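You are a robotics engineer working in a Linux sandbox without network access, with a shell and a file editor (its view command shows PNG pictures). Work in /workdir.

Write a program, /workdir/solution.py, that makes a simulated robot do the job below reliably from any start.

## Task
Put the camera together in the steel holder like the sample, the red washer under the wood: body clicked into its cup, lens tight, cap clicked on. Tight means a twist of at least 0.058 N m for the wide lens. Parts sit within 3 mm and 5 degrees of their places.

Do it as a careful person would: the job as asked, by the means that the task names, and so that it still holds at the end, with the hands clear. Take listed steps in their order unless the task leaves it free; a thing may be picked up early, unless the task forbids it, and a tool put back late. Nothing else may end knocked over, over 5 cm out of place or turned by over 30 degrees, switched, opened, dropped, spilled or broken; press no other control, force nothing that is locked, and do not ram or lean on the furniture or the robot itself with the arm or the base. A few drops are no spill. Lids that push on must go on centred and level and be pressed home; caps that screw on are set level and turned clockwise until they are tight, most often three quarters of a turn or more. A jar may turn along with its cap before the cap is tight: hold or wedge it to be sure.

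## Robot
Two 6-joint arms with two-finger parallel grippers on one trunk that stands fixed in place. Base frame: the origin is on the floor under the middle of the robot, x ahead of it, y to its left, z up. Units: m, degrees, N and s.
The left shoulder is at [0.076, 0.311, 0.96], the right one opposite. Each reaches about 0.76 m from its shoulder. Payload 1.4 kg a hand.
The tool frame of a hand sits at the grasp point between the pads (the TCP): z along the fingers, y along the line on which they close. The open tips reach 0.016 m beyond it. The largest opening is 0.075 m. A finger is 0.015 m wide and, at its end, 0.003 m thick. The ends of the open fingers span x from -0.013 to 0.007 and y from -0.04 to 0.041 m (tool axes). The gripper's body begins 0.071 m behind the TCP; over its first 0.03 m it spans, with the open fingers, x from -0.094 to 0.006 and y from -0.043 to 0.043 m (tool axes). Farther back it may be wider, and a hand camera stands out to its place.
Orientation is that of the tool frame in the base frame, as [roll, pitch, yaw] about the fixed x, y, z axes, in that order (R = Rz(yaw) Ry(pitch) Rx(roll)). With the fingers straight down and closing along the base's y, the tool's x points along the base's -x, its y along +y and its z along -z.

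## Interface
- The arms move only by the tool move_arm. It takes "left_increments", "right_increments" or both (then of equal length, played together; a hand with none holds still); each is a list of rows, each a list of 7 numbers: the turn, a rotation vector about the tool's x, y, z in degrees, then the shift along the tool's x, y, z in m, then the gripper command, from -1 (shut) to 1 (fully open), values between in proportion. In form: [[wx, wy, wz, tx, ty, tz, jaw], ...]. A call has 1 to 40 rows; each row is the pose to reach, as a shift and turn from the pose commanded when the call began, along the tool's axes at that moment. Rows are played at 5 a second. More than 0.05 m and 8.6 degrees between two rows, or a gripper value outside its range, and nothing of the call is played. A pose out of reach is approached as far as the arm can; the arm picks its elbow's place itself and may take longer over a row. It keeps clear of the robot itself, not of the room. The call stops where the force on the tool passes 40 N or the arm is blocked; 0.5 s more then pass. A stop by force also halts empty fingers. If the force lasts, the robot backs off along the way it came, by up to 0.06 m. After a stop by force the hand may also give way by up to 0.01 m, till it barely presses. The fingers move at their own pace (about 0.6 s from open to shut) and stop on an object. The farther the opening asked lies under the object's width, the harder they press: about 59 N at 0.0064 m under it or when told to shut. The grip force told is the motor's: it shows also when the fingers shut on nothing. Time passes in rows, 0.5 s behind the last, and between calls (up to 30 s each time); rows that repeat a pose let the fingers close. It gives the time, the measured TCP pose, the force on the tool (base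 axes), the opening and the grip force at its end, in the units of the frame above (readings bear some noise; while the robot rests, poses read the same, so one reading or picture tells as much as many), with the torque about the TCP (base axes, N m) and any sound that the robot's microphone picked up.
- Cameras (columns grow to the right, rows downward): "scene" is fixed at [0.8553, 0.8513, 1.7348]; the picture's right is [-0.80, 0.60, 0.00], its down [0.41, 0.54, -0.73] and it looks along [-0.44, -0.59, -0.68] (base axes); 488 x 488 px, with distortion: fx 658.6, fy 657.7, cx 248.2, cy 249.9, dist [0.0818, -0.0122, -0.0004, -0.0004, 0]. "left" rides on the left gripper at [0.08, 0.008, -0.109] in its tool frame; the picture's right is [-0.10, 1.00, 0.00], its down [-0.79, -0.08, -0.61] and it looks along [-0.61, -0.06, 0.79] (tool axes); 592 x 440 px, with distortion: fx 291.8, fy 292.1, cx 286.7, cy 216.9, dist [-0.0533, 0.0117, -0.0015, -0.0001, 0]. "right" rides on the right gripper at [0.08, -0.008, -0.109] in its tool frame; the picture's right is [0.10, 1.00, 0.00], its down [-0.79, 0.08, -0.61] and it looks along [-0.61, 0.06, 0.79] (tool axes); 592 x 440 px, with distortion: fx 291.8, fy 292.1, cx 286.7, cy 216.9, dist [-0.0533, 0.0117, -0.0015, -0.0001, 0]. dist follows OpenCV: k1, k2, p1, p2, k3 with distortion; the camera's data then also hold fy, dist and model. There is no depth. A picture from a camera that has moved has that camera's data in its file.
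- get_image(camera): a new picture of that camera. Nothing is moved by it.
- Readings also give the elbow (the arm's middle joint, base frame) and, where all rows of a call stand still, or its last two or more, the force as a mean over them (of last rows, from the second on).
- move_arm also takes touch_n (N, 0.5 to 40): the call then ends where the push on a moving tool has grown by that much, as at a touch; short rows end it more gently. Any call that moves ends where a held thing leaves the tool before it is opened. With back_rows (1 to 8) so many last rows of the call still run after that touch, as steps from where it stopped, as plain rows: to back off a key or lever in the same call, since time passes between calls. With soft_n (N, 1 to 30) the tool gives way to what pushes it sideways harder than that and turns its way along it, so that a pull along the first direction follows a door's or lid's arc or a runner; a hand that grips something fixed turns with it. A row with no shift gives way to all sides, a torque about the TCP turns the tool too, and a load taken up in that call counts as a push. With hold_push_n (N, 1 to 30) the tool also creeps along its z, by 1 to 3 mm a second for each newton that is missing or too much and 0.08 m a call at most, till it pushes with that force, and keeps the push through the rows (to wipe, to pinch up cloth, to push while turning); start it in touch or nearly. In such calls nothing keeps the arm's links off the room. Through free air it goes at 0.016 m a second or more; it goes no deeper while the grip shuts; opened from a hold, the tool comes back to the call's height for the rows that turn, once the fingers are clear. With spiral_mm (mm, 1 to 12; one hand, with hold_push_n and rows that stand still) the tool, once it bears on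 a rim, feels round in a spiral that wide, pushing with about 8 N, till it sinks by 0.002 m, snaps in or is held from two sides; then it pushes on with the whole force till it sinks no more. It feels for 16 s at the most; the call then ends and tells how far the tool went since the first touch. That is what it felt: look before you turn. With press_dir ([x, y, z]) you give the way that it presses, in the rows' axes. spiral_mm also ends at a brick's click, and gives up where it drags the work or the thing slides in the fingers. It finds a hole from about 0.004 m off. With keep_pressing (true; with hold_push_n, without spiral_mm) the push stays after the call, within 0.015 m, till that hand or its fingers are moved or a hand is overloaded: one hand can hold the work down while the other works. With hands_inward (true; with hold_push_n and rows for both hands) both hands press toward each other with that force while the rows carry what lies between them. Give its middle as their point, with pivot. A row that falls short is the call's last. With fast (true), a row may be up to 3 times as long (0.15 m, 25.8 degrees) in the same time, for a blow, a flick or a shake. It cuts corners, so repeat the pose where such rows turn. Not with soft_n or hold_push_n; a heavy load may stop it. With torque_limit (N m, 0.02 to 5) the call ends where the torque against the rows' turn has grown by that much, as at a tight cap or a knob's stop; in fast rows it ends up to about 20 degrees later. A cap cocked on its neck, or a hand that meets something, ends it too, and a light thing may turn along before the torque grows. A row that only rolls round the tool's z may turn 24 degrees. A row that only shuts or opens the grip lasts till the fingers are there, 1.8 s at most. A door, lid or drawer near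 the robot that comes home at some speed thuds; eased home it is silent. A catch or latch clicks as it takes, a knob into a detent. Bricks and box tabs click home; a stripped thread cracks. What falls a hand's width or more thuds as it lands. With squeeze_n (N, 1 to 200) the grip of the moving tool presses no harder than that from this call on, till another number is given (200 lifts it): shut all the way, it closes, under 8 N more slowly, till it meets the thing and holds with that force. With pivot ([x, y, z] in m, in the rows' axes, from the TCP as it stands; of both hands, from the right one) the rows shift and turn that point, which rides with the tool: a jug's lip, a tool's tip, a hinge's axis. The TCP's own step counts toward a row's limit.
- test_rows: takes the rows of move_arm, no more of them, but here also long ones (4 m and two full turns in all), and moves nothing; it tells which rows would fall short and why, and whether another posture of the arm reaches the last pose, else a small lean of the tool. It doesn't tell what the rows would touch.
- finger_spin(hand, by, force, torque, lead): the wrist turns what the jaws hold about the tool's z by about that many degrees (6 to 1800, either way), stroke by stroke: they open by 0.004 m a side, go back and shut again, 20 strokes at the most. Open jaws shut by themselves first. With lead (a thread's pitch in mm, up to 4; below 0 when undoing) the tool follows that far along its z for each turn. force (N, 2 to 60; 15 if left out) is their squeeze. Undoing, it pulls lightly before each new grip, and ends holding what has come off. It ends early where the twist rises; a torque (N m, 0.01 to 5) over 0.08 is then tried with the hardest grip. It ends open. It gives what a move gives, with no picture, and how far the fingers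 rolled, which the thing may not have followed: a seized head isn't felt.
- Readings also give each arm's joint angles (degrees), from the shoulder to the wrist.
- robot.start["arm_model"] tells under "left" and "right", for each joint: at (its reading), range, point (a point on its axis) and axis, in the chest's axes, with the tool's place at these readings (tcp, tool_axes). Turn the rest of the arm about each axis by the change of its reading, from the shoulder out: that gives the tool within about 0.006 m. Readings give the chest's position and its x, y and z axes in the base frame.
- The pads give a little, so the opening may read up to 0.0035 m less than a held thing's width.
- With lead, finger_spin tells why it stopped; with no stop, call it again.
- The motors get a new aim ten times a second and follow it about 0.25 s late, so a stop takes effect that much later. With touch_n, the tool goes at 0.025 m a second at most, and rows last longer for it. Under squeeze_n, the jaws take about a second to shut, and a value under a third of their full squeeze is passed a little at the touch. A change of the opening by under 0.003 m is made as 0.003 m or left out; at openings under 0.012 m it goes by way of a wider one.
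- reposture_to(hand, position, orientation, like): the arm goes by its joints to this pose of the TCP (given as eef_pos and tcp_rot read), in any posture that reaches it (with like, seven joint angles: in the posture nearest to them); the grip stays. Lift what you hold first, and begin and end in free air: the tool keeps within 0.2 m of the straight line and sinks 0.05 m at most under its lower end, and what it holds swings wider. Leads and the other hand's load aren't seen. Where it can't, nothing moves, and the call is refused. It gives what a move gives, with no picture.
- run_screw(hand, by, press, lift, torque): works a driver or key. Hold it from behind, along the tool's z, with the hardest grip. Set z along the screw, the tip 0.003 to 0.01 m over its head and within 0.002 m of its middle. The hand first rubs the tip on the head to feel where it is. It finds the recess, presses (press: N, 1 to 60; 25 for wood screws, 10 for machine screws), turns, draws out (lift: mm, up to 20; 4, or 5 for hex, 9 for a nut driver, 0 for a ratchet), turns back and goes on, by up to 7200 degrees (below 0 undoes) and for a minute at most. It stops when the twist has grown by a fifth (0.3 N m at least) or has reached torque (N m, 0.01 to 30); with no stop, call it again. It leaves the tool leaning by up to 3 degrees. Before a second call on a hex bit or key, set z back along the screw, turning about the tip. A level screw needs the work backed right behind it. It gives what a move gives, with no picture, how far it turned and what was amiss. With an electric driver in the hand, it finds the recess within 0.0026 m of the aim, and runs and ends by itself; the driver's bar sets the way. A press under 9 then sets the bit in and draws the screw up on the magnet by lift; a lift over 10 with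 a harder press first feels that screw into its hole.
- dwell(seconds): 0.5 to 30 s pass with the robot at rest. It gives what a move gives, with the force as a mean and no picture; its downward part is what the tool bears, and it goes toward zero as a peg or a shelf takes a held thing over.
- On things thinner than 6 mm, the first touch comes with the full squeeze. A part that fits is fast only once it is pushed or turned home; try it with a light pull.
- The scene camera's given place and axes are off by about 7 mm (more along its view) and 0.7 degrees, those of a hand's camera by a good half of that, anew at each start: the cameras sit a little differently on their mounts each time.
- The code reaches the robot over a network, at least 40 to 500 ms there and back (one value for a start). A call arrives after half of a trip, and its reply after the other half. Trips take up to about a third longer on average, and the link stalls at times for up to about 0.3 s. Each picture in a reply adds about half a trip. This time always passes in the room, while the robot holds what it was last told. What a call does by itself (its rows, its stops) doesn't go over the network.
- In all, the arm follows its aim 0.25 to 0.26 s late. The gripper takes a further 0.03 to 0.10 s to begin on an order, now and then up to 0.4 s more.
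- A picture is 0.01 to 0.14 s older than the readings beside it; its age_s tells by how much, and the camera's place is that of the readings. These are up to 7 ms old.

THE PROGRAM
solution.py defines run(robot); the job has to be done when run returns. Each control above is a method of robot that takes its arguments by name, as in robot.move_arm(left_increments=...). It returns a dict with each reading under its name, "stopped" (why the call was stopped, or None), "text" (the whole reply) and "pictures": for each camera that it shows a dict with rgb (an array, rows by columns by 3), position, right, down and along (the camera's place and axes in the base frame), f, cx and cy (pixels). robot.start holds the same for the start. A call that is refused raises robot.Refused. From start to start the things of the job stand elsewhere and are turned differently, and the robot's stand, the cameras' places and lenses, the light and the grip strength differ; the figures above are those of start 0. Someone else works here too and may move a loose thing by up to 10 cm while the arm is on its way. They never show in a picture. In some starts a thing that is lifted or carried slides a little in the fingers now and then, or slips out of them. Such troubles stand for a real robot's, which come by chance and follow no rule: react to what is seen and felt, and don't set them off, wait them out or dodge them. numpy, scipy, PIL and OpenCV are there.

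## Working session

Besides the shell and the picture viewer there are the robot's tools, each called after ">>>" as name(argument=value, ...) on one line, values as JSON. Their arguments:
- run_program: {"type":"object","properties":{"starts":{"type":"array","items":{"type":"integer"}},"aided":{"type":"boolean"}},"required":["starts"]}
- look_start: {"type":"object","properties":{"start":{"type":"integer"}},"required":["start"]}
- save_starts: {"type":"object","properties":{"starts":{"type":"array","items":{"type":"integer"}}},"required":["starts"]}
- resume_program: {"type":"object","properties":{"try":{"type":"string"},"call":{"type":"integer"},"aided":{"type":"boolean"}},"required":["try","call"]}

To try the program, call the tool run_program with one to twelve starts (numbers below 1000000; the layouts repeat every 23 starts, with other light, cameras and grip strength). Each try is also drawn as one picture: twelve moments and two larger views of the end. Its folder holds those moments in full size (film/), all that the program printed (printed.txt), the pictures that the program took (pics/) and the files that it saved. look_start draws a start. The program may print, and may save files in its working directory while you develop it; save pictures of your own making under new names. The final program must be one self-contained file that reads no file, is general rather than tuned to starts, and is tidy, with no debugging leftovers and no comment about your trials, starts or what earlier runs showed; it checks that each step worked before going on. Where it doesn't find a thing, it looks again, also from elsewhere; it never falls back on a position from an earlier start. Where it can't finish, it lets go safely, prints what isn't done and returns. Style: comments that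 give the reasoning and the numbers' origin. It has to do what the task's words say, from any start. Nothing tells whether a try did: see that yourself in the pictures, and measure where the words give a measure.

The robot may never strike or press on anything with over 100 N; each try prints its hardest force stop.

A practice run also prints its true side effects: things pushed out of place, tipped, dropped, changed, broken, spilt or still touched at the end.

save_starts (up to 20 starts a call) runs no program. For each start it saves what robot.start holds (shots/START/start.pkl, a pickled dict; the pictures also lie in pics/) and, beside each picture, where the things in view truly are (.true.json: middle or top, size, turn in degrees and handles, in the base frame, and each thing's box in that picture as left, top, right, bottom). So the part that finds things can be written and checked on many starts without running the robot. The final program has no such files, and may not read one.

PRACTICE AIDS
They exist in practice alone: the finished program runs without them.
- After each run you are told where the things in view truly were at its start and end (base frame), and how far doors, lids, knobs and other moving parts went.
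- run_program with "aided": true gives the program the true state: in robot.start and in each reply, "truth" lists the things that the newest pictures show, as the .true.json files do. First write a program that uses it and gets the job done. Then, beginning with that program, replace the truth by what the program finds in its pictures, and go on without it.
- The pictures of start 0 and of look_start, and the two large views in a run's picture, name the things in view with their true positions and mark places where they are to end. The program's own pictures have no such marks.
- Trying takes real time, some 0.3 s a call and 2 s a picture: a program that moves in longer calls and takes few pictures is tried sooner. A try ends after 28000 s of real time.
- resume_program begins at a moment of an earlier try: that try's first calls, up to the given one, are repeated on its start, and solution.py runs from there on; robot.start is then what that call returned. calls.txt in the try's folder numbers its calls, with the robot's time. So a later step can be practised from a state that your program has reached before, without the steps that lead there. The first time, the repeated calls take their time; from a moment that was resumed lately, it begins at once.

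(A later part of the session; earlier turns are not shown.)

```bash
cd /workdir; cat src/a_geom.py src/b_kit.py
```

```text
import copy
import itertools
from types import SimpleNamespace

import cv2
import numpy as np
from scipy.spatial.transform import Rotation

MM = 0.001
DEG = np.pi / 180
UP = np.array([0.0, 0.0, 1.0])


# ---------------------------------------------------------------- poses
# A pose is a 4 x 4 matrix. A twist is a shift and a rotation vector (base axes) about a pose's own origin.

def turn(vector):
    """Rotation matrix of a rotation vector in radians."""
    return cv2.Rodrigues(np.asarray(vector, float))[0]


def turn_of(matrix):
    return Rotation.from_matrix(matrix).as_rotvec()


def about_z(degrees):
    return turn([0, 0, degrees * DEG])


def about_y(degrees):
    return turn([0, degrees * DEG, 0])


def pose(place=(0, 0, 0), axes=np.eye(3)):
    """One pose, or an array of them."""
    out = np.zeros(np.broadcast_shapes(np.shape(place)[:-1], np.shape(axes)[:-2]) + (4, 4))
    out[..., :3, :3], out[..., :3, 3], out[..., 3, 3] = axes, place, 1
    return out


def inverse(a):
    return pose(-a[:3, :3].T @ a[:3, 3], a[:3, :3].T)


def carry(a, points):
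    return np.asarray(points, float) @ a[:3, :3].T + a[:3, 3]


def shifted(a, by):
    return pose(a[..., :3, 3] + by, a[..., :3, :3])


def twisted(a, twist):
    return pose(a[:3, 3] + twist[:3], turn(twist[3:]) @ a[:3, :3])


def twist_between(a, b):
    return np.r_[b[:3, 3] - a[:3, 3], turn_of(b[:3, :3] @ a[:3, :3].T)]


def unit(v):
    v = np.asarray(v, float)
    return v / np.maximum(np.linalg.norm(v, axis=-1, keepdims=True), 1e-12)


def cross_matrix(v):
    return np.array([[0, -v[2], v[1]], [v[2], 0, -v[0]], [-v[1], v[0], 0]])


def heading(v):
    return np.arctan2(v[1], v[0]) / DEG


def wrapped(degrees, period=360):
    return (degrees + period / 2) % period - period / 2


def angle_between(a, b):
    return np.arccos(np.clip(unit(a) @ unit(b), -1, 1)) / DEG


# ---------------------------------------------------------------- shapes

class Solid:
    """A box or a cylinder along z, perhaps with flats and a bore. Sizes are given in mm."""

    def __init__(self, paint, z0, z1, r=0, hx=0, hy=0, bore=0, at=(0, 0), frame=np.eye(4), traced=True):
        self.paint, self.traced = paint, traced
        self.r, self.bore = r * MM, bore * MM
        self.low = np.array([-(hx or r), -(hy or r), z0]) * MM
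        self.high = np.array([hx or r, hy or r, z1]) * MM
        self.frame = frame @ pose([at[0] * MM, at[1] * MM, 0])
        self.corners = np.array(list(itertools.product(*zip(self.low, self.high))))
        self.hull = self.edges(np.zeros(3), self.r / 3)[0] if r else self.corners

    def hit(self, eye, rays):
        """How far each ray (own frame) goes before it enters the solid; inf where it misses."""
        with np.errstate(divide="ignore", invalid="ignore"):
            a, b = (self.low - eye) / rays, (self.high - eye) / rays
            near, far = np.minimum(a, b).max(1), np.maximum(a, b).min(1)
            square = rays[:, 0] ** 2 + rays[:, 1] ** 2
            middle = -(rays[:, :2] @ eye[:2]) / square
            miss = eye[:2] @ eye[:2] - middle ** 2 * square
            if self.r:
                half = np.sqrt((self.r ** 2 - miss) / square)
                near, far = np.maximum(near, middle - half), np.minimum(far, middle + half)
            if self.bore:
                half = np.sqrt((self.bore ** 2 - miss) / square)
                near = np.where(np.abs(near - middle) < half, middle + half, near)
            return np.where((near < far) & (near > 0), near, np.inf)

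    def distance(self, points):
        """Distance of points (own frame) from the solid, with its bore taken as filled."""
        out = np.maximum(self.low - points, points - self.high)
        if self.r:
            out[:, 0] = np.maximum(np.hypot(points[:, 0], points[:, 1]) - self.r, out[:, 1])
            out[:, 1] = -1
        return np.linalg.norm(np.maximum(out, 0), axis=1) + np.minimum(out.max(1), 0)

    def edges(self, eye, spacing):
        """Points and tangents on the edges and on the outline as seen from eye (own frame)."""
        points, tangents = [], []

        def line(a, b):
            a, b = np.array(a), np.array(b)
            count = int(np.clip(np.linalg.norm(b - a) / spacing, 1, 110))
            points.append(a + np.outer((np.arange(count) + 0.5) / count, b - a))
            tangents.append(np.tile(unit(b - a), (count, 1)))

        def circle(radius, z):
            count = int(np.clip(2 * np.pi * radius / spacing, 8, 90))
            angle = np.arange(count) * 2 * np.pi / count
            cos, sin = np.cos(angle), np.sin(angle)
            flat = np.abs(radius * sin) > self.high[1]
            points.append(np.c_[radius * cos, np.clip(radius * sin, self.low[1], self.high[1]), np.full(count, z)])
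            tangents.append(unit(np.c_[-sin, np.where(flat, 0, cos), np.zeros(count)]))

        (x0, y0, z0), (x1, y1, z1) = self.low, self.high
        if self.r:
            circle(self.r, z0)
            circle(self.r, z1)
            away = np.hypot(eye[0], eye[1])
            if away > self.r:
                for side in (-1, 1):
                    angle = np.arctan2(eye[1], eye[0]) + side * np.arccos(self.r / away)
                    x, y = self.r * np.cos(angle), self.r * np.sin(angle)
                    if abs(y) <= y1:
                        line((x, y, z0), (x, y, z1))
        else:
            ring = [(x0, y0), (x1, y0), (x1, y1), (x0, y1)]
            for a, b in zip(ring, ring[1:] + ring[:1]):
                line((*a, z0), (*b, z0))
                line((*a, z1), (*b, z1))
                line((*a, z0), (*a, z1))
        if self.bore:
            circle(self.bore, z0)
            circle(self.bore, z1)
        return np.vstack(points), np.vstack(tangents)


# Typical colours (red, green, blue) of the materials. Only the sense of their differences is used.
PAINTS = {"dark": (50, 50, 53), "black": (10, 10, 10), "steel": (140, 140, 145), "white": (170, 170, 175),
          "table": (170, 125, 90), "wood": (115, 68, 45), "pale": (150, 115, 70), "blue": (45, 75, 155),
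          "red": (150, 28, 28), "brass": (185, 135, 40)}
PAINT_INDEX = {name: i for i, name in enumerate(PAINTS)}
# Rows: brightness, red against blue, green against both.
OPPONENT = np.array([[1 / 3, 1 / 3, 1 / 3], [1, 0, -1], [-0.5, 1, -0.5]])


def edge_filters():
    """For each pair of paints the mix of channels that rises from the first to the second, and whether its
    sign can be trusted: between like materials only the light decides which side is brighter."""
    colours = np.array(list(PAINTS.values()), float) @ OPPONENT.T
    count = len(colours)
    mix, signed = np.zeros((count, count, 3)), np.zeros((count, count), bool)
    for i in range(count):
        for j in range(count):
            step = colours[j] - colours[i]
            dim = min(colours[i, 0], colours[j, 0]) < 80
            step[0] *= (1.0 if abs(step[0]) > 35 else 0.0) if dim else 0.0
            signed[i, j] = np.linalg.norm(step) > 30
            mix[i, j] = unit(step * [1.5, 1, 1]) if signed[i, j] else (1, 0, 0)
    return mix, signed


EDGE_MIX, EDGE_SIGNED = edge_filters()


class Picture:
    """A picture with its lens. The camera's frame is x right, y down, z along the view."""

    def __init__(self, data):
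        self.rgb = np.asarray(data["rgb"])
        self.height, self.width = self.rgb.shape[:2]
        self.focal = np.array([data["f"], data.get("fy", data["f"])], float)
        self.centre = np.array([data["cx"], data["cy"]], float)
        self.dist = np.array(data.get("dist", np.zeros(5)), float)
        axes = np.array([data["right"], data["down"], data["along"]], float).T
        self.read = pose(data["position"], Rotation.from_matrix(axes).as_matrix())
        self.channels = cv2.GaussianBlur((self.rgb @ OPPONENT.T).astype(np.float32), (0, 0), 0.7)
        self.hidden, self.shares = np.zeros((self.height, self.width), np.uint8), None

    def project(self, local):
        """Pixels of points in the camera's frame."""
        k1, k2, p1, p2, k3 = self.dist
        x, y = np.clip(local[:, :2] / np.maximum(local[:, 2:], 1e-3), -3, 3).T
        r2 = x * x + y * y
        gain = 1 + r2 * (k1 + r2 * (k2 + r2 * k3))
        return np.c_[x * gain + 2 * p1 * x * y + p2 * (r2 + 2 * x * x),
                     y * gain + 2 * p2 * x * y + p1 * (r2 + 2 * y * y)] * self.focal + self.centre

    def rays(self, pixels):
        lens = np.array([[self.focal[0], 0, self.centre[0]], [0, self.focal[1], self.centre[1]], [0, 0, 1]])
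        flat = cv2.undistortPoints(np.asarray(pixels, float).reshape(-1, 1, 2), lens, self.dist)[:, 0]
        return unit(np.c_[flat, np.ones(len(flat))])

    def shows(self, local, margin=3):
        """Which points (camera frame) fall into the picture and beside the gripper."""
        pixels = self.project(local)
        inside = ((local[:, 2] > 0.02) & (np.abs(local[:, :2]).max(1) < 1.5 * local[:, 2]) & (pixels >= margin).all(1)
                  & (pixels < [self.width - 1 - margin, self.height - 1 - margin]).all(1))
        u, v = np.round(pixels[inside]).astype(int).T
        inside[inside] = self.hidden[v, u] == 0
        return inside

    def sample(self, pixels, image=None):
        pixels = np.asarray(pixels, np.float32)
        return cv2.remap(self.channels if image is None else image, pixels[..., 0], pixels[..., 1],
                         cv2.INTER_LINEAR, borderMode=cv2.BORDER_REPLICATE)


def cast(scene, eye, rays):
    """Distance and index of the first solid on each ray. scene lists (name, solid, the solid's pose)."""
    depth, index = np.full(len(rays), np.inf), np.full(len(rays), -1)
    for i, (_, solid, frame) in enumerate(scene):
        towards = carry(frame, (solid.low + solid.high) / 2) - eye
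        reach = np.linalg.norm(solid.high - solid.low) / 2
        near = np.flatnonzero(towards @ towards - (rays @ towards) ** 2 < reach ** 2)
        if len(near):
            far = solid.hit((eye - frame[:3, 3]) @ frame[:3, :3], rays[near] @ frame[:3, :3])
            first = far < depth[near]
            depth[near[first]], index[near[first]] = far[first], i
    return depth, index


class Outline:
    """The visible edge points of some things in one picture, with the colour step expected at each."""

    def __init__(self, picture, camera, scene, names, spacing=3.5):
        eye, back = camera[:3, 3], inverse(camera)
        points, tangents, source = [np.zeros((0, 3))], [np.zeros((0, 3))], [np.zeros(0, int)]
        for i, (name, solid, frame) in enumerate(scene):
            if name in names and solid.traced:
                away = np.linalg.norm(frame[:3, 3] - eye)
                p, t = solid.edges(carry(inverse(frame), eye), spacing * away / picture.focal[0])
                points.append(carry(frame, p))
                tangents.append(t @ frame[:3, :3].T)
                source.append(np.full(len(p), i))
        points, tangents, source = np.vstack(points), np.vstack(tangents), np.concatenate(source)
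        keep = picture.shows(carry(back, points))
        points, tangents, source = points[keep], tangents[keep], source[keep]
        away = np.linalg.norm(points - eye, axis=1)
        rays = unit(points - eye)
        across = np.cross(rays, tangents)
        # Rays 1.5 px to either side tell the two materials, and whether something in front comes too near.
        aside = unit(across) * 1.5 / picture.focal[0]
        depth, index = cast(scene, eye, unit(np.vstack([rays, rays - aside, rays + aside])))
        depth, index = depth.reshape(3, -1), index.reshape(3, -1)
        keep = ((depth[0] > away - 0.7 * MM) & (np.linalg.norm(across, axis=1) > 0.25)
                & ((depth[1:] > away - 8 * MM) | (index[1:] == source)).all(0) & (index[1:] == source).any(0))
        paints = np.array([PAINT_INDEX[solid.paint] for _, solid, _ in scene] + [PAINT_INDEX["table"]])
        first, second = paints[index[1:, keep]]
        self.points, self.source = points[keep], source[keep]
        self.owner = np.array([scene[i][0] for i in self.source], str)
        self.mix, self.signed = EDGE_MIX[first, second], EDGE_SIGNED[first, second]
        self.pixels = picture.project(carry(back, self.points))
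        along = unit(picture.project(carry(back, self.points + 1e-4 * tangents[keep])) - self.pixels)
        normals = np.c_[-along[:, 1], along[:, 0]]
        beside = picture.project(carry(back, self.points + 0.1 * aside[keep])) - self.pixels
        self.normals = normals * np.sign((normals * beside).sum(1))[:, None]

    def thinned(self, count):
        out = copy.copy(self)
        out.kept = np.unique(np.linspace(0, len(self.pixels) - 1, count).astype(int))
        out.pixels, out.normals, out.mix, out.signed = (a[out.kept] for a in (self.pixels, self.normals, self.mix, self.signed))
        return out

    def steps(self, picture, pixels, half=1.0):
        """Strength (grey levels a pixel) of the expected step at pixels[point, trial]."""
        offset = half * self.normals[:, None]
        rise = ((picture.sample(pixels + offset) - picture.sample(pixels - offset)) * self.mix[:, None]).sum(2)
        return np.where(self.signed[:, None], rise, np.abs(rise)) / (2 * half)

    def search(self, picture, reach):
        """Each point's three strongest steps within reach px along its normal: offsets and weights."""
        offsets = np.arange(-reach - 1, reach + 1.01, 0.5)
        strength = self.steps(picture, self.pixels[:, None] + offsets[:, None] * self.normals[:, None])
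        before, here, after = strength[:, :-2], strength[:, 1:-1], strength[:, 2:]
        peak = np.where((here > before) & (here >= after), here, 0)
        best = np.argsort(-peak, axis=1)[:, :3]
        before, here, after, peak = (np.take_along_axis(a, best, 1) for a in (before, here, after, peak))
        fine = np.clip((after - before) / (2 * np.maximum(2 * here - before - after, 1e-6)), -0.5, 0.5)
        # Grain makes steps of about one grey level a pixel; from six on a step is surely an edge.
        weight = np.clip((peak - 1.2) / 5, 0, 1) * (peak / np.maximum(peak.max(1, keepdims=True), 1e-6)).clip(0) ** 0.5
        return offsets[best + 1] + 0.5 * fine, weight


# ---------------------------------------------------------------- the hand as its camera sees it
# A finger's outline in tool axes (mm; y counts outward from the pad), triangulated from pictures at several
# openings: the pad's slanting far edge up to the tip, and the back of the straight near edge.
FINGER_FAR = np.array([(-42.2, 2.0, -26.4), (-31.9, 1.1, -14.9), (-24.1, 0.45, -6.6), (-16.6, 0.1, 2.2),
                       (-10.65, 0.05, 9.15), (-6.9, 0.05, 13.0), (-5.1, 0, 14.9), (-1.0, 0, 15.6), (3.5, 0, 15.6)])
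FINGER_NEAR = np.array([(6.25, 3.2, 10.95), (6.2, 4.95, 2.45), (6.25, 6.8, -7.85), (6.5, 8.0, -13.45),
                        (6.5, 10.1, -18.65), (6.4, 14.5, -29.65), (6.45, 19.4, -41.15), (6.3, 22.2, -47.75)])
FINGER_ROOT = np.array([(6.5, 26, -53), (6.5, 26, -64), (6.5, 0, -64), (-61, 3, -48), (-61, 26, -53), (6.2, 0, 15.7)])


def both_fingers(points, width):
    return [points * MM * [1, side, 1] + [0, side * width / 2, 0] for side in (-1, 1)]


def hide_gripper(picture, mount, width, rim):
    """Marks the part of a hand's picture that the gripper covers. mount is the camera in the tool's frame."""
    half = max(0.046, width / 2 + 0.027)
    body = np.array([(x, y, z) for x in (-0.094, 0.009) for y in np.linspace(-half, half, 5) for z in (-0.053, -0.12)])
    picture.hidden[:] = 0
    for points in both_fingers(np.vstack([FINGER_FAR, FINGER_NEAR, FINGER_ROOT]), width) + [body]:
        hull = cv2.convexHull(np.round(picture.project(carry(inverse(mount), points))).astype(np.int32))
        cv2.fillConvexPoly(picture.hidden, hull, 1)
    picture.hidden = cv2.dilate(picture.hidden, np.ones((2 * rim + 1, 2 * rim + 1), np.uint8))


class FingerOutline(Outline):
    """The outlines of a hand's two fingers, which are darker than nearly all that lies behind them."""

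    def __init__(self, picture, camera, side, tool, width):
        points, ahead, inner = [], [], []
        for line in (FINGER_FAR, FINGER_NEAR):
            run = np.r_[0, np.cumsum(np.linalg.norm(np.diff(line, axis=0), axis=1))]
            steps = np.arange(0, run[-1] - 0.2, 1.0)
            here, later = (np.stack([np.interp(steps + d, run, c) for c in line.T], 1) for d in (0, 0.1))
            points += both_fingers(here, width)
            ahead += both_fingers(later, width)
            inner += both_fingers(np.tile([0, 5, -20.0], (len(here), 1)), width)
        self.points = carry(tool, np.vstack(points))
        self.owner = np.full(len(self.points), side)
        self.pixels, later, inner = (picture.project(carry(inverse(camera) @ tool, np.vstack(p)))
                                     for p in (points, ahead, inner))
        along = unit(later - self.pixels)
        normals = np.c_[-along[:, 1], along[:, 0]]
        self.normals = normals * np.sign((normals * (self.pixels - inner)).sum(1))[:, None]
        self.mix, self.signed = np.tile(unit([3, 1, 0]), (len(along), 1)), np.ones(len(along), bool)


def pixel_rates(picture, camera, points):
    """How fast each point's pixel moves as the point moves: [point, pixel axis, base axis] in px/m."""
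    local = carry(inverse(camera), points)
    here = picture.project(local)
    return np.stack([picture.project(local + step * 1e-5) - here for step in camera[:3, :3]], 2) / 1e-5


def likely_twists(picture, outline, rates, spread, count):
    """Draws twists from their prior (covariance spread) and keeps the few distinct ones that lay most of the
    outline on steps of the expected colour. rates turns a twist into pixel shifts. Also gives the px searched by."""
    size = np.sqrt(np.einsum("nim,mk,nik->n", rates, spread, rates).mean())
    if size < 2:
        return np.zeros((1, len(spread))), 2.0
    stride = np.clip(size / 4, 2, 6)
    some = outline.thinned(250)
    rates = rates[some.kept]
    root, random = np.linalg.cholesky(spread), np.random.default_rng(0)
    draws = 1.2 * random.standard_normal((1500, len(spread)))
    for scatter in (1.0 * stride / size, 0.6 * stride / size, 0):
        shifts = np.einsum("nim,km->nki", rates, draws @ root.T, optimize=True)
        strength = some.steps(picture, some.pixels[:, None] + shifts, stride) * stride
        score = np.clip((strength - 2) / 10, 0, 1).mean(0) - 0.002 * (draws ** 2).sum(1)
        best = []
        while len(best) < (8 if scatter else count) and score.max() > -np.inf:
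            best.append(np.argmax(score))
            score[np.sqrt(((shifts - shifts[:, best[-1:]]) ** 2).sum(2).mean(0)) < 1.5 * stride] = -np.inf
        draws = draws[best]
        if scatter:
            draws = np.vstack([draws, np.repeat(draws, 80, 0) + scatter * random.standard_normal((80 * len(draws), len(spread)))])
    return draws @ root.T, stride


def matched(offsets, weights, moved, sigma):
    """Soft choice among each point's steps, given how far the fit has moved the point: target and trust."""
    near = weights * np.exp(-0.5 * ((offsets - moved[:, None]) / sigma) ** 2)
    total = near.sum(1)
    return (near * offsets).sum(1) / np.maximum(total, 1e-9), total / (total + 0.15) * np.minimum(weights.max(1), 1)


# ---------------------------------------------------------------- the kit
# Sizes (mm) were measured by fitting these shapes to close pictures. A part's origin is the middle of its
# lower face as it sits in the finished camera; the board's and the holder's lie in the board's top face.

TABLE_HEIGHT = 0.750
BOARD_HEIGHT = 0.758

SHAPES = {
    "cup": [Solid("dark", 0.1, 35.4, r=15.4), Solid("black", 35.3, 35.5, r=10.9), Solid("black", 0, 0.2, r=6.5)],
    "body": [Solid("dark", 0, 23, r=9.9), Solid("dark", 23, 27.9, r=17.25, hy=15.4),
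             Solid("dark", 27.9, 62.4, r=11), Solid("black", 62.4, 78, r=8.2)],
    "washer": [Solid("red", 0, 4, r=19, bore=11.7)],
    "wood": [Solid("wood", 0, 35, hx=25, hy=55, bore=12.2)],
    "plate": [Solid("brass", 0, 4, r=23, bore=9)],
    "lens": [Solid("dark", 0, 12.2, r=14.8), Solid("steel", 12.2, 14, r=14.6, traced=False),
             Solid("dark", 14, 14.2, r=13)],
    "cap": [Solid("blue", 0, 11.6, r=17.3)],
}
# The parts in the order of assembly, each with the height of its origin in the holder (from the sample).
SEATS = {"cup": 12, "body": 25, "washer": 53, "wood": 57, "plate": 92, "lens": 96, "cap": 106}
# What each part is centred by.
BEARERS = {"cup": "holder", "body": "cup", "washer": "body", "wood": "body", "plate": "body", "lens": "body", "cap": "lens"}
# The two rings are kept on short posts on the board, 7 mm up.
POSTS = {"washer": (-55, 205), "plate": (40, 210)}
POST_HEIGHT = 7

CUP_RINGS = np.array([7, 15, 23])
# Points along each part's edges.
HULLS = {name: np.vstack([solid.edges(np.zeros(3), 10 * MM)[0] for solid in SHAPES[name]]) for name in SEATS}


def seat(name):
    """A part's pose in the holder. The flats of the body's flange face the two uprights."""
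    return pose([0, 0, SEATS.get(name, 0) * MM], about_z(90 if name == "body" else 0))


def resting_poses(name):
    """The ways a part can lie still on a level face at the origin, each with a cost for being unsteady."""
    def all_round(height, tilt, along, cost):
        return [(pose([0, 0, height * MM], about_z(towards) @ spins(0, tilt)) @ pose([0, 0, -along * MM]), cost)
                for towards in range(0, 360, 15)]

    if name == "body":
        # It lies on a flat of its flange and on the end of its thread, 7 degrees from level.
        return all_round(15.4, 97.4, 27.9, 0)
    if name == "wood":
        return all_round(0, 0, 0, 0) + all_round(55, 90, 17.5, 0.5) + all_round(55, -90, 17.5, 0.5)
    return [(np.eye(4), 0)] + (all_round(15.4, 90, 18, 2) if name == "cup" else [])


def sample_shape():
    """The finished camera, lying on its own base with its wood (middle 74.5 mm up the stack) on edge."""
    lying = pose(np.array([12.2, -6.5, 34.7]) * MM, turn([90 * DEG, 0, 0]) @ about_z(90)) @ pose([0, 0, -74.5 * MM])
    solids = [Solid("pale", 0, 9.4, hx=70, hy=70)]
    for name in SEATS:
        for solid in map(copy.copy, SHAPES[name]):
            solid.frame, solid.traced = lying @ seat(name) @ solid.frame, name == "wood"
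            solids.append(solid)
    return solids


SHAPES["sample"] = sample_shape()
SHAPES["holder"] = ([Solid("steel", 0, 12, hx=42, hy=60), Solid("steel", 12, 24.3, hx=25, hy=25, bore=16)]
                    + [Solid("steel", 24.3, 52.7, hx=3.9, hy=9.9, at=(x, 0)) for x in (-20.15, 20.15)]
                    + [Solid("steel", 12, 72, r=3.55, at=(30, y)) for y in (-45, 45)])
SHAPES["board"] = [Solid("white", -8, 0, hx=125, hy=300), Solid("steel", 0, 24, r=16, bore=11.2, at=(40, 115)),
                   Solid("steel", 0, 10.9, r=11, at=POSTS["washer"], traced=False),
                   Solid("steel", 0, 10.9, r=8.3, at=POSTS["plate"], traced=False)]
# Where the holder and the sample belong on the board; the pictures correct it.
FIXTURES = {"holder": (60, 0), "sample": (48, -190)}
```

```bash
cd /workdir; cat src/c_arm.py src/d_world.py
```

```text
# ---------------------------------------------------------------- the arms
# Joints here are: base turn, shoulder, elbow, wrist pitch, wrist swing, roll (degrees). Link sizes and ranges
# are those of robot.start["arm_model"]. The elbow's lower limit is raised to where the arm is straight.

SIDES = {"left": 1, "right": -1}
UPPER_ARM, FOREARM, WRIST_LINK = 0.264, np.array([0.245, 0, 0.06]), 0.074
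TCP_FROM_WRIST = np.array([0.044, 0, 0.1663])
STRAIGHT_ELBOW = np.arctan2(FOREARM[2], FOREARM[0]) / DEG
JOINT_RANGE = np.array([(-110, 110), (-88, 118), (STRAIGHT_ELBOW, 175), (-88, 88), (-88, 88), (-118, 118)])
DOWN = np.diag([-1.0, 1, -1])
OPEN = 0.075


def spins(axis, degrees):
    """Rotation matrices about one coordinate axis, for any array of angles."""
    angle = np.asarray(degrees, float) * DEG
    out = np.zeros(angle.shape + (3, 3))
    i, j = (axis + 1) % 3, (axis + 2) % 3
    out[..., axis, axis] = 1
    out[..., i, i] = out[..., j, j] = np.cos(angle)
    out[..., j, i], out[..., i, j] = np.sin(angle), -np.sin(angle)
    return out


def leaning(towards, lean):
    """Tool axes with the fingers lifted by lean from straight down towards a heading, closing level."""
    return spins(2, towards) @ spins(1, -np.asarray(lean)) @ DOWN


def chain(base, joints):
    """The tool's pose, and a point and the direction of each joint's axis, for any array of postures."""
    q1, q2, q3, q4, q5, q6 = np.moveaxis(np.asarray(joints, float), -1, 0)
    plane = spins(2, q1)
    shoulder = base + 0.02 * plane[..., 0]
    elbow = shoulder + UPPER_ARM * (plane @ spins(1, q2))[..., 2]
    wrist = elbow + plane @ spins(1, q2 + q3 - 90) @ FOREARM
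    pitched = plane @ spins(1, q2 + q3 + q4 - 180)
    cross = wrist - WRIST_LINK * pitched[..., 2]
    axes = pitched @ spins(0, q5) @ spins(2, q6) @ DOWN
    points = np.stack([shoulder - 0.02 * plane[..., 0], shoulder, elbow, wrist, cross, cross], -2)
    lines = np.stack([plane[..., 2]] + 3 * [plane[..., 1]] + [pitched[..., 0], -axes[..., 2]], -2)
    return pose(cross + axes @ TCP_FROM_WRIST, axes), points, lines


def joint_rates(base, joints):
    """The tool's twist (6 rows) for one degree of each joint (6 columns)."""
    tool, points, lines = chain(base, joints)
    return np.vstack([np.cross(lines, tool[:3, 3] - points).T, lines.T]) * DEG


def solve_joints(base, tools):
    """The elbow-up posture for any array of tool poses; a pose out of reach gives a straight elbow."""
    cross = tools[..., :3, 3] - tools[..., :3, :3] @ TCP_FROM_WRIST - base
    q1 = np.arctan2(cross[..., 1], cross[..., 0]) / DEG
    wrist = spins(2, -q1) @ tools[..., :3, :3] @ DOWN
    pitch = np.arctan2(wrist[..., 0, 2], wrist[..., 2, 2])
    out = np.hypot(cross[..., 0], cross[..., 1]) - 0.02 + WRIST_LINK * np.sin(pitch)
    up = cross[..., 2] + WRIST_LINK * np.cos(pitch)
    fore = np.linalg.norm(FOREARM)
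    bend = np.arccos(np.clip((out ** 2 + up ** 2 - UPPER_ARM ** 2 - fore ** 2) / (2 * UPPER_ARM * fore), -1, 1))
    q2 = (np.arctan2(out, up) - np.arctan2(fore * np.sin(bend), UPPER_ARM + fore * np.cos(bend))) / DEG
    q3 = bend / DEG + STRAIGHT_ELBOW
    return np.stack([q1, q2, q3, pitch / DEG + 180 - q2 - q3, -np.arcsin(np.clip(wrist[..., 1, 2], -1, 1)) / DEG,
                     np.arctan2(wrist[..., 1, 0], wrist[..., 1, 1]) / DEG], -1)


def leeway(joints):
    """Degrees to the nearest joint limit. Near straight, the elbow's degrees buy little reach and count less."""
    room = np.minimum(joints - JOINT_RANGE[:, 0], JOINT_RANGE[:, 1] - joints)
    room[..., 2] = 0.7 * (room[..., 2] - 14)
    return room.min(-1)


def strides(tools):
    """Shift (m) and turn (degrees) from each pose of a row of poses to the next."""
    turns = Rotation.from_matrix(tools[1:, :3, :3] @ tools[:-1, :3, :3].transpose(0, 2, 1)).magnitude() / DEG
    return np.linalg.norm(np.diff(tools[:, :3, 3], axis=0), axis=1), turns


class Arm:
    """Drives one arm in joint space. Friction keeps each joint at rest within a band round its command, so the
    command leads by the band's edge in the direction of travel; the edges are learnt from every move."""

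    # Command less reading (degrees) at which a joint just moves down (first row) or up (second row).
    BAND = np.array([(-0.3, -1.2, -0.5, -0.45, -0.37, -0.4), (0.3, 0.8, 0.42, 0.35, 0.37, 0.4)])
    # N m per degree, from pressing on the table: 80 N m/rad at the three large joints, 14 at the wrist.
    STIFFNESS = np.array([80, 80, 80, 14, 14, 14]) * DEG
    # The base joint's gear has this much play (degrees) to either side, which its reading doesn't show.
    PLAY = 0.165

    def __init__(self, robot, side):
        self.robot, self.side = robot, side
        self.base = np.array(robot.start["chest position"]) + [0.06, 0.3 * SIDES[side], 0]
        self.band, self.lag, self.joints = self.BAND.copy(), 0.0, None
        self.opening, self.load, self.sounds = OPEN, 0.0, ""
        self.take(robot.start)
        self.command, self.adrift = self.read, True

    def take(self, reply):
        side = self.side
        self.read = pose(reply[side + "_eef_pos"],
                         Rotation.from_euler("xyz", reply[side + "_tcp_rot"], degrees=True).as_matrix())
        # Angles are rounded to 0.1 degree and the TCP to 0.1 mm; together they fix the joints to about 0.02 degree.
        turn_, shoulder, _, elbow, pitch, swing, roll = reply[side + "_joint angles"]
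        rough = np.array([-SIDES[side] * turn_, shoulder, elbow, pitch, SIDES[side] * (swing - 90), SIDES[side] * roll])
        weights = np.r_[np.full(3, 0.7 / MM), np.full(3, 0.7 / DEG)]
        rates = weights[:, None] * joint_rates(self.base, rough)
        error = weights * twist_between(chain(self.base, rough)[0], self.read)
        before, self.joints = self.joints, rough + np.linalg.solve(rates.T @ rates + np.eye(6), rates.T @ error)
        if before is not None:
            self.lag = np.clip(self.lag + self.joints[0] - before[0], -self.PLAY, self.PLAY)
        self.width, self.squeeze = reply[side + "_width"], reply[side + "_gripper_force"]
        self.force = np.array(reply.get(side + "_mean force", reply[side + "_wrist_force"]))

    def send(self, poses, **options):
        """One call through the commanded poses. Gives the reason if it was stopped."""
        steps = inverse(self.command) @ poses
        jaw = np.full(len(steps), np.clip(2 * self.opening / OPEN - 1, -1, 1))
        rows = np.c_[turn_of(steps[:, :3, :3]) / DEG, steps[:, :3, 3], jaw].round(7)
        reply = self.robot.move_arm(**{self.side + "_increments": rows.tolist()}, **options)
        self.take(reply)
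        self.sounds += " ".join(line for line in reply["text"].split("\n") if line.startswith("heard"))
        # After a stop the command is about the measured pose, but only a jump makes it exactly known again.
        self.command, self.adrift = (self.read, True) if reply["stopped"] else (poses[-1], self.adrift)
        return reply["stopped"]

    def play(self, postures, **options):
        """Where leads reverse, a step may be too long for one row (0.05 m, 8.6 degrees) and is divided."""
        postures = np.vstack([solve_joints(self.base, self.command), postures])
        shifts, turns = strides(chain(self.base, postures)[0])
        pieces = np.maximum(shifts / 0.047, turns / 8.2).astype(int) + 1
        rows = [np.linspace(a, b, n + 1)[1:] for a, b, n in zip(postures, postures[1:], pieces)]
        return self.send(chain(self.base, np.vstack(rows))[0], **options)

    def jump(self, joints):
        """Goes to a posture by the robot's own means, which also fixes the command in absolute terms."""
        goal = chain(self.base, joints)[0]
        angles = Rotation.from_matrix(goal[:3, :3]).as_euler("xyz", degrees=True)
        self.take(self.robot.reposture_to(hand=self.side, position=goal[:3, 3].tolist(), orientation=angles.tolist()))
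        self.command, self.adrift = goal, False

    def follow(self, way, pace, **options):
        """Moves through a list of postures, easing in and out, at most pace m a row (1 degree counts as 5 mm)."""
        way = np.vstack([self.joints, way])
        shifts, turns = strides(chain(self.base, way)[0])
        run = np.r_[0, np.cumsum(np.maximum(shifts, 5 * MM * turns) + 1e-7)]
        # A cosine profile peaks at 1.57 times its mean. Of a call's 40 rows, 30 are left for the way itself.
        count = int(np.ceil(1.57 * run[-1] / pace)) + 2
        marks = np.linspace(0, run[-1], count // 30 + 2)
        for start, end in zip(marks, marks[1:]):
            share = (1 - np.cos(np.linspace(0, np.pi, count // (len(marks) - 1) + 2)[1:])) / 2
            part = np.stack([np.interp(start + (end - start) * share, run, column) for column in way.T], 1)
            stopped = self.lead_through(part, **options)
            if stopped:
                return stopped
        return None

    def lead_through(self, way, **options):
        steps = np.diff(np.vstack([self.joints, way]), axis=0)
        moving = np.abs(steps).sum(0) > 0.04
        # The first row takes up the slack, so that all joints set off together. Idle joints rest mid-band,
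        # and so do all once they have arrived: there they neither creep nor lean on anything.
        steps, way = steps[[0, *range(len(way)), -1, -1, -1]], np.vstack([self.joints, way, way[[-1, -1, -1]]])
        leads = np.where(moving, np.where(steps > 0, self.band[1], self.band[0]), self.band.mean(0))
        leads[-1] = self.band.mean(0)
        stopped = self.play(way + leads + self.bend(self.load * UP), **options)
        self.missed = moving, (steps[-1] > 0).astype(int), way[-1] - self.joints
        return stopped

    def bend(self, force):
        """The lead at which the tool exerts a force (base axes)."""
        return joint_rates(self.base, self.joints)[:3].T @ force / DEG / self.STIFFNESS

    def press(self, force):
        """Presses straight down, briefly: the soft joints need a lead of 8 mm a newton, and a lead of over 0.1 m
        that lasts is taken for a blocked arm."""
        rest = self.joints + self.band.mean(0)
        return self.play([rest + self.bend(-share * force * UP) for share in np.array([1, 2, 3, 3, 2, 1, 0, 0]) / 3])

    def learn_band(self):
        """After a move through free air, what a joint has missed its goal by is partly chance and partly an
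        error in the band's edge. A change of load shifts both edges alike, so the other edge follows a little."""
        moving, upward, missed = self.missed
        for j in np.flatnonzero(moving):
            error = np.clip(missed[j], -0.5, 0.5)
            self.band[upward[j], j] += 0.3 * error
            self.band[1 - upward[j], j] += 0.1 * error

    def set_fingers(self, opening, **options):
        """Opens or shuts, and waits until the fingers are there or press on something."""
        self.opening = opening
        for _ in range(3):
            self.send(np.array([self.command] * 2), **options)
            if abs(self.width - opening) < 2 * MM or (self.squeeze > 2 and opening < self.width):
                break


# ---------------------------------------------------------------- where everything is

def spread_of(shift, turn_degrees):
    """Covariance of a twist from its standard deviations in mm and degrees (one for all axes, or three)."""
    return np.diag(np.r_[np.ones(3) * shift * MM, np.ones(3) * turn_degrees * DEG] ** 2)


def about_point(rates, offset):
    """The same twists, taken about a point at offset from their origin."""
    return np.vstack([rates[:3] - cross_matrix(offset) @ rates[3:], rates[3:]])


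class World:
    """One Kalman filter over the arms' errors, the cameras' mounts and the poses of all things. Each camera or
    thing hangs on a parent (None for the room), so that a part follows the hand or the holder that bears it."""

    # An arm's errors: six joint offsets and six passing joint errors (degrees), the wrist's droop when the hand
    # is level (degrees), a factor on the base joint's play, and a shift of the whole arm (m).
    ARM_MEAN = np.r_[0, -0.6, 0.3, 1.2, 0, 0, np.zeros(6), 0.8, 1, 0, 0, -2 * MM]
    PASSING = np.array([0.08, 0.1, 0.12, 0.2, 0.2, 0.2])
    ARM_SPREAD = np.r_[0.5, 0.8, 1.0, 2.7, 1.8, 2.0, PASSING, 0.3, 0.4, np.full(3, 4 * MM)]
    # What one picture can't be trusted below, however many edge points agree: the shapes aren't exact.
    FLOOR = spread_of(0.15, 0.15)

    def __init__(self, robot, arms):
        self.robot, self.arms = robot, arms
        self.slot, size = {}, 0
        for name in [*arms, "scene", *(side + " camera" for side in arms), *SHAPES]:
            length = len(self.ARM_MEAN) if name in arms else 6
            self.slot[name], size = slice(size, size + length), size + length
        self.cov = np.zeros((size, size))
        self.state, self.parent, self.known_joints, self.whites = {}, {}, {}, {}
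        for side, arm in arms.items():
            # The joint offsets leave the TCP about true in the rest posture, which ties the shift to them.
            tie = np.eye(len(self.ARM_MEAN))
            tie[-3:, :6] = -joint_rates(arm.base, [0, 5, 95, 80, 0, 0])[:3]
            self.state[side] = tie @ self.ARM_MEAN
            self.cov[self.slot[side], self.slot[side]] = tie * self.ARM_SPREAD ** 2 @ tie.T
            self.known_joints[side] = arm.joints
            mount = inverse(arm.read) @ Picture(robot.start["pictures"][side]).read
            self.put(side + " camera", side, mount, spread_of(4.5, 0.3), local=True)
        self.put("scene", None, Picture(robot.start["pictures"]["scene"]).read, spread_of(8, 0.7))

    def put(self, name, parent, where, spread, local=False):
        """Starts a thing afresh at a pose; spread is its covariance on the parent, in the parent's axes."""
        self.state[name] = where if local else inverse(self.pose(parent)) @ where
        self.parent[name] = parent
        self.cov[self.slot[name]] = self.cov[:, self.slot[name]] = 0
        self.doubt(name, spread)

    def doubt(self, name, spread):
        self.cov[self.slot[name], self.slot[name]] += spread

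    def forget(self, name):
        self.state.pop(name, None)

    def things(self):
        return [name for name in SHAPES if name in self.state]

    def built(self):
        """The parts that sit in the holder."""
        return [name for name in SEATS if name in self.state and self.parent[name] == BEARERS[name]]

    def scene(self, without=()):
        poses = {name: self.pose(name) for name in self.things() if name not in without}
        return [(name, solid, where @ solid.frame) for name, where in poses.items() for solid in SHAPES[name]]

    def joint_errors(self, side, joints):
        """The matrix that turns an arm's errors into true less read joint angles."""
        mix = np.hstack([np.eye(6), np.eye(6), np.zeros((6, 5))])
        mix[3, 12] = -np.sin((joints[1:4].sum() - 180) * DEG) * np.cos(joints[4] * DEG)
        mix[0, 13] = -self.arms[side].lag
        return mix

    def tool(self, side, joints):
        """Where the tool truly is at these joint readings."""
        errors = self.state[side]
        return chain(self.arms[side].base + errors[-3:], joints + self.joint_errors(side, joints) @ errors)[0]

    def postures(self, side, tools):
        """The joint readings at which the tool truly has these poses."""
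        errors = self.state[side]
        true = solve_joints(self.arms[side].base + errors[-3:], tools)
        joints = true - errors[:6] - errors[6:12]
        joints[..., 3] += errors[12] * np.sin((joints[..., 1:4].sum(-1) - 180) * DEG) * np.cos(joints[..., 4] * DEG)
        joints[..., 0] += errors[13] * self.arms[side].lag
        return joints

    def pose(self, name):
        if name is None:
            return np.eye(4)
        if name in self.arms:
            return self.tool(name, self.arms[name].joints)
        return self.pose(self.parent[name]) @ self.state[name]

    def rates(self, name):
        """The twist of a thing in the room for each of the filter's errors."""
        out = np.zeros((6, len(self.cov)))
        if name in self.arms:
            arm = self.arms[name]
            mix = self.joint_errors(name, arm.joints)
            out[:, self.slot[name]] = joint_rates(arm.base, arm.joints + mix @ self.state[name]) @ mix
            out[:3, self.slot[name]][:, -3:] = np.eye(3)
        elif name is not None:
            axes = self.pose(self.parent[name])[:3, :3]
            out = about_point(self.rates(self.parent[name]), axes @ self.state[name][:3, 3])
            out[:, self.slot[name]] += np.kron(np.eye(2), axes)
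        return out

    def relative_rates(self, name, other):
        return self.rates(name) - about_point(self.rates(other), self.pose(name)[:3, 3] - self.pose(other)[:3, 3])

    def corrected(self, state, errors):
        return {name: value + errors[self.slot[name]] if name in self.arms else twisted(value, errors[self.slot[name]])
                for name, value in state.items()}

    def catch_up(self, side):
        """The passing joint errors fade into new ones as the joints move, within some ten degrees."""
        moved = np.abs(self.arms[side].joints - self.known_joints[side])
        self.known_joints[side] = self.arms[side].joints
        kept = np.exp(-(moved + 0.3 * moved.max()) / 10)
        rows = np.arange(len(self.cov))[self.slot[side]][6:12]
        self.state[side] = self.state[side] * np.r_[np.ones(6), kept, np.ones(5)]
        self.cov[rows] *= kept[:, None]
        self.cov[:, rows] *= kept
        self.cov[rows, rows] += (1 - kept ** 2) * self.PASSING ** 2

    def picture(self, camera, data=None):
        """A new picture of "scene", "left" or "right"; it may be fitted as long as that arm hasn't moved."""
        picture = Picture(data or self.robot.get_image(camera=camera)["pictures"][camera])
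        picture.camera = camera + " camera" if camera in self.arms else camera
        if camera in self.arms:
            self.catch_up(camera)
            hide_gripper(picture, self.state[picture.camera], self.arms[camera].width, 3)
        return picture

    def outline(self, picture, names):
        camera = self.pose(picture.camera)
        if names[0] in self.arms:
            return FingerOutline(picture, camera, names[0], self.pose(names[0]), self.arms[names[0]].width)
        return Outline(picture, camera, self.scene(), names)

    def twist_rates(self, picture, outline, names):
        """Pixel shifts of the outline for the twists of the things against the camera: [point, axis, twist]."""
        rates = pixel_rates(picture, self.pose(picture.camera), outline.points)
        out = np.zeros((len(rates), 2, 6 * len(names)))
        for i, name in enumerate(names):
            own = outline.owner == name
            lever = outline.points[own] - self.pose(name)[:3, 3]
            out[own, :, 6 * i:6 * i + 6] = np.concatenate([rates[own], np.cross(lever[:, None], rates[own])], 2)
        return out

    def trial(self, picture, names, tries=3):
        """The best fit of some things' outlines to a picture, not yet adopted; None if they are out of sight."""
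        outline = self.outline(picture, names)
        if len(outline.points) < 12:
            return None
        link = np.vstack([self.relative_rates(name, picture.camera) for name in names])
        spread = link @ self.cov @ link.T + np.kron(np.eye(len(names)), self.FLOOR)
        prior = np.linalg.inv(spread)
        gain = self.cov @ link.T @ prior
        starts, stride = likely_twists(picture, outline, self.twist_rates(picture, outline, names), spread, tries)
        kept, best = self.state, None
        for twist in starts:
            for sigma in [s for s in (6.0, 4.0, 2.5) if s < 1.3 * stride] + [1.5, 0.9, 0.7]:
                drawn = link @ gain @ twist
                self.state = self.corrected(kept, gain @ twist)
                outline = self.outline(picture, names)
                if len(outline.points) < 12:
                    break
                rates = np.einsum("ni,nim->nm", outline.normals, self.twist_rates(picture, outline, names))
                offsets, weights = outline.search(picture, int(2.5 * sigma + 1))
                for _ in range(3):
                    target, trust = matched(offsets, weights, rates @ (twist - drawn), sigma)
                    # Neighbouring points err alike, so each counts with twice its own scatter.
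                    weighted = rates.T * trust / (2 * sigma) ** 2
                    twist = np.linalg.solve(prior + weighted @ rates, weighted @ (target + rates @ drawn))
            else:
                score = trust.sum() / (len(trust) + 10) - 0.002 * twist @ prior @ twist
                if best is None or score > best.score:
                    learnt = spread - np.linalg.inv(prior + weighted @ rates)
                    best = SimpleNamespace(
                        score=score, state=self.corrected(kept, gain @ twist), cov=self.cov - gain @ learnt @ gain.T,
                        points={name: (outline.owner == name).sum() for name in names}, outline=outline, trust=trust,
                        support={name: trust[outline.owner == name].sum() / ((outline.owner == name).sum() + 3)
                                 for name in names})
        self.state = kept
        return best

    def adopt(self, fit):
        self.state, self.cov = fit.state, (fit.cov + fit.cov.T) / 2

    def fit(self, picture, names, least=0.3):
        """Fits things to a picture and adopts the result if enough of their outline lies on edges."""
        fit = self.trial(picture, names)
        if fit is None or fit.score < least:
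            return None
        self.adopt(fit)
        return fit
```

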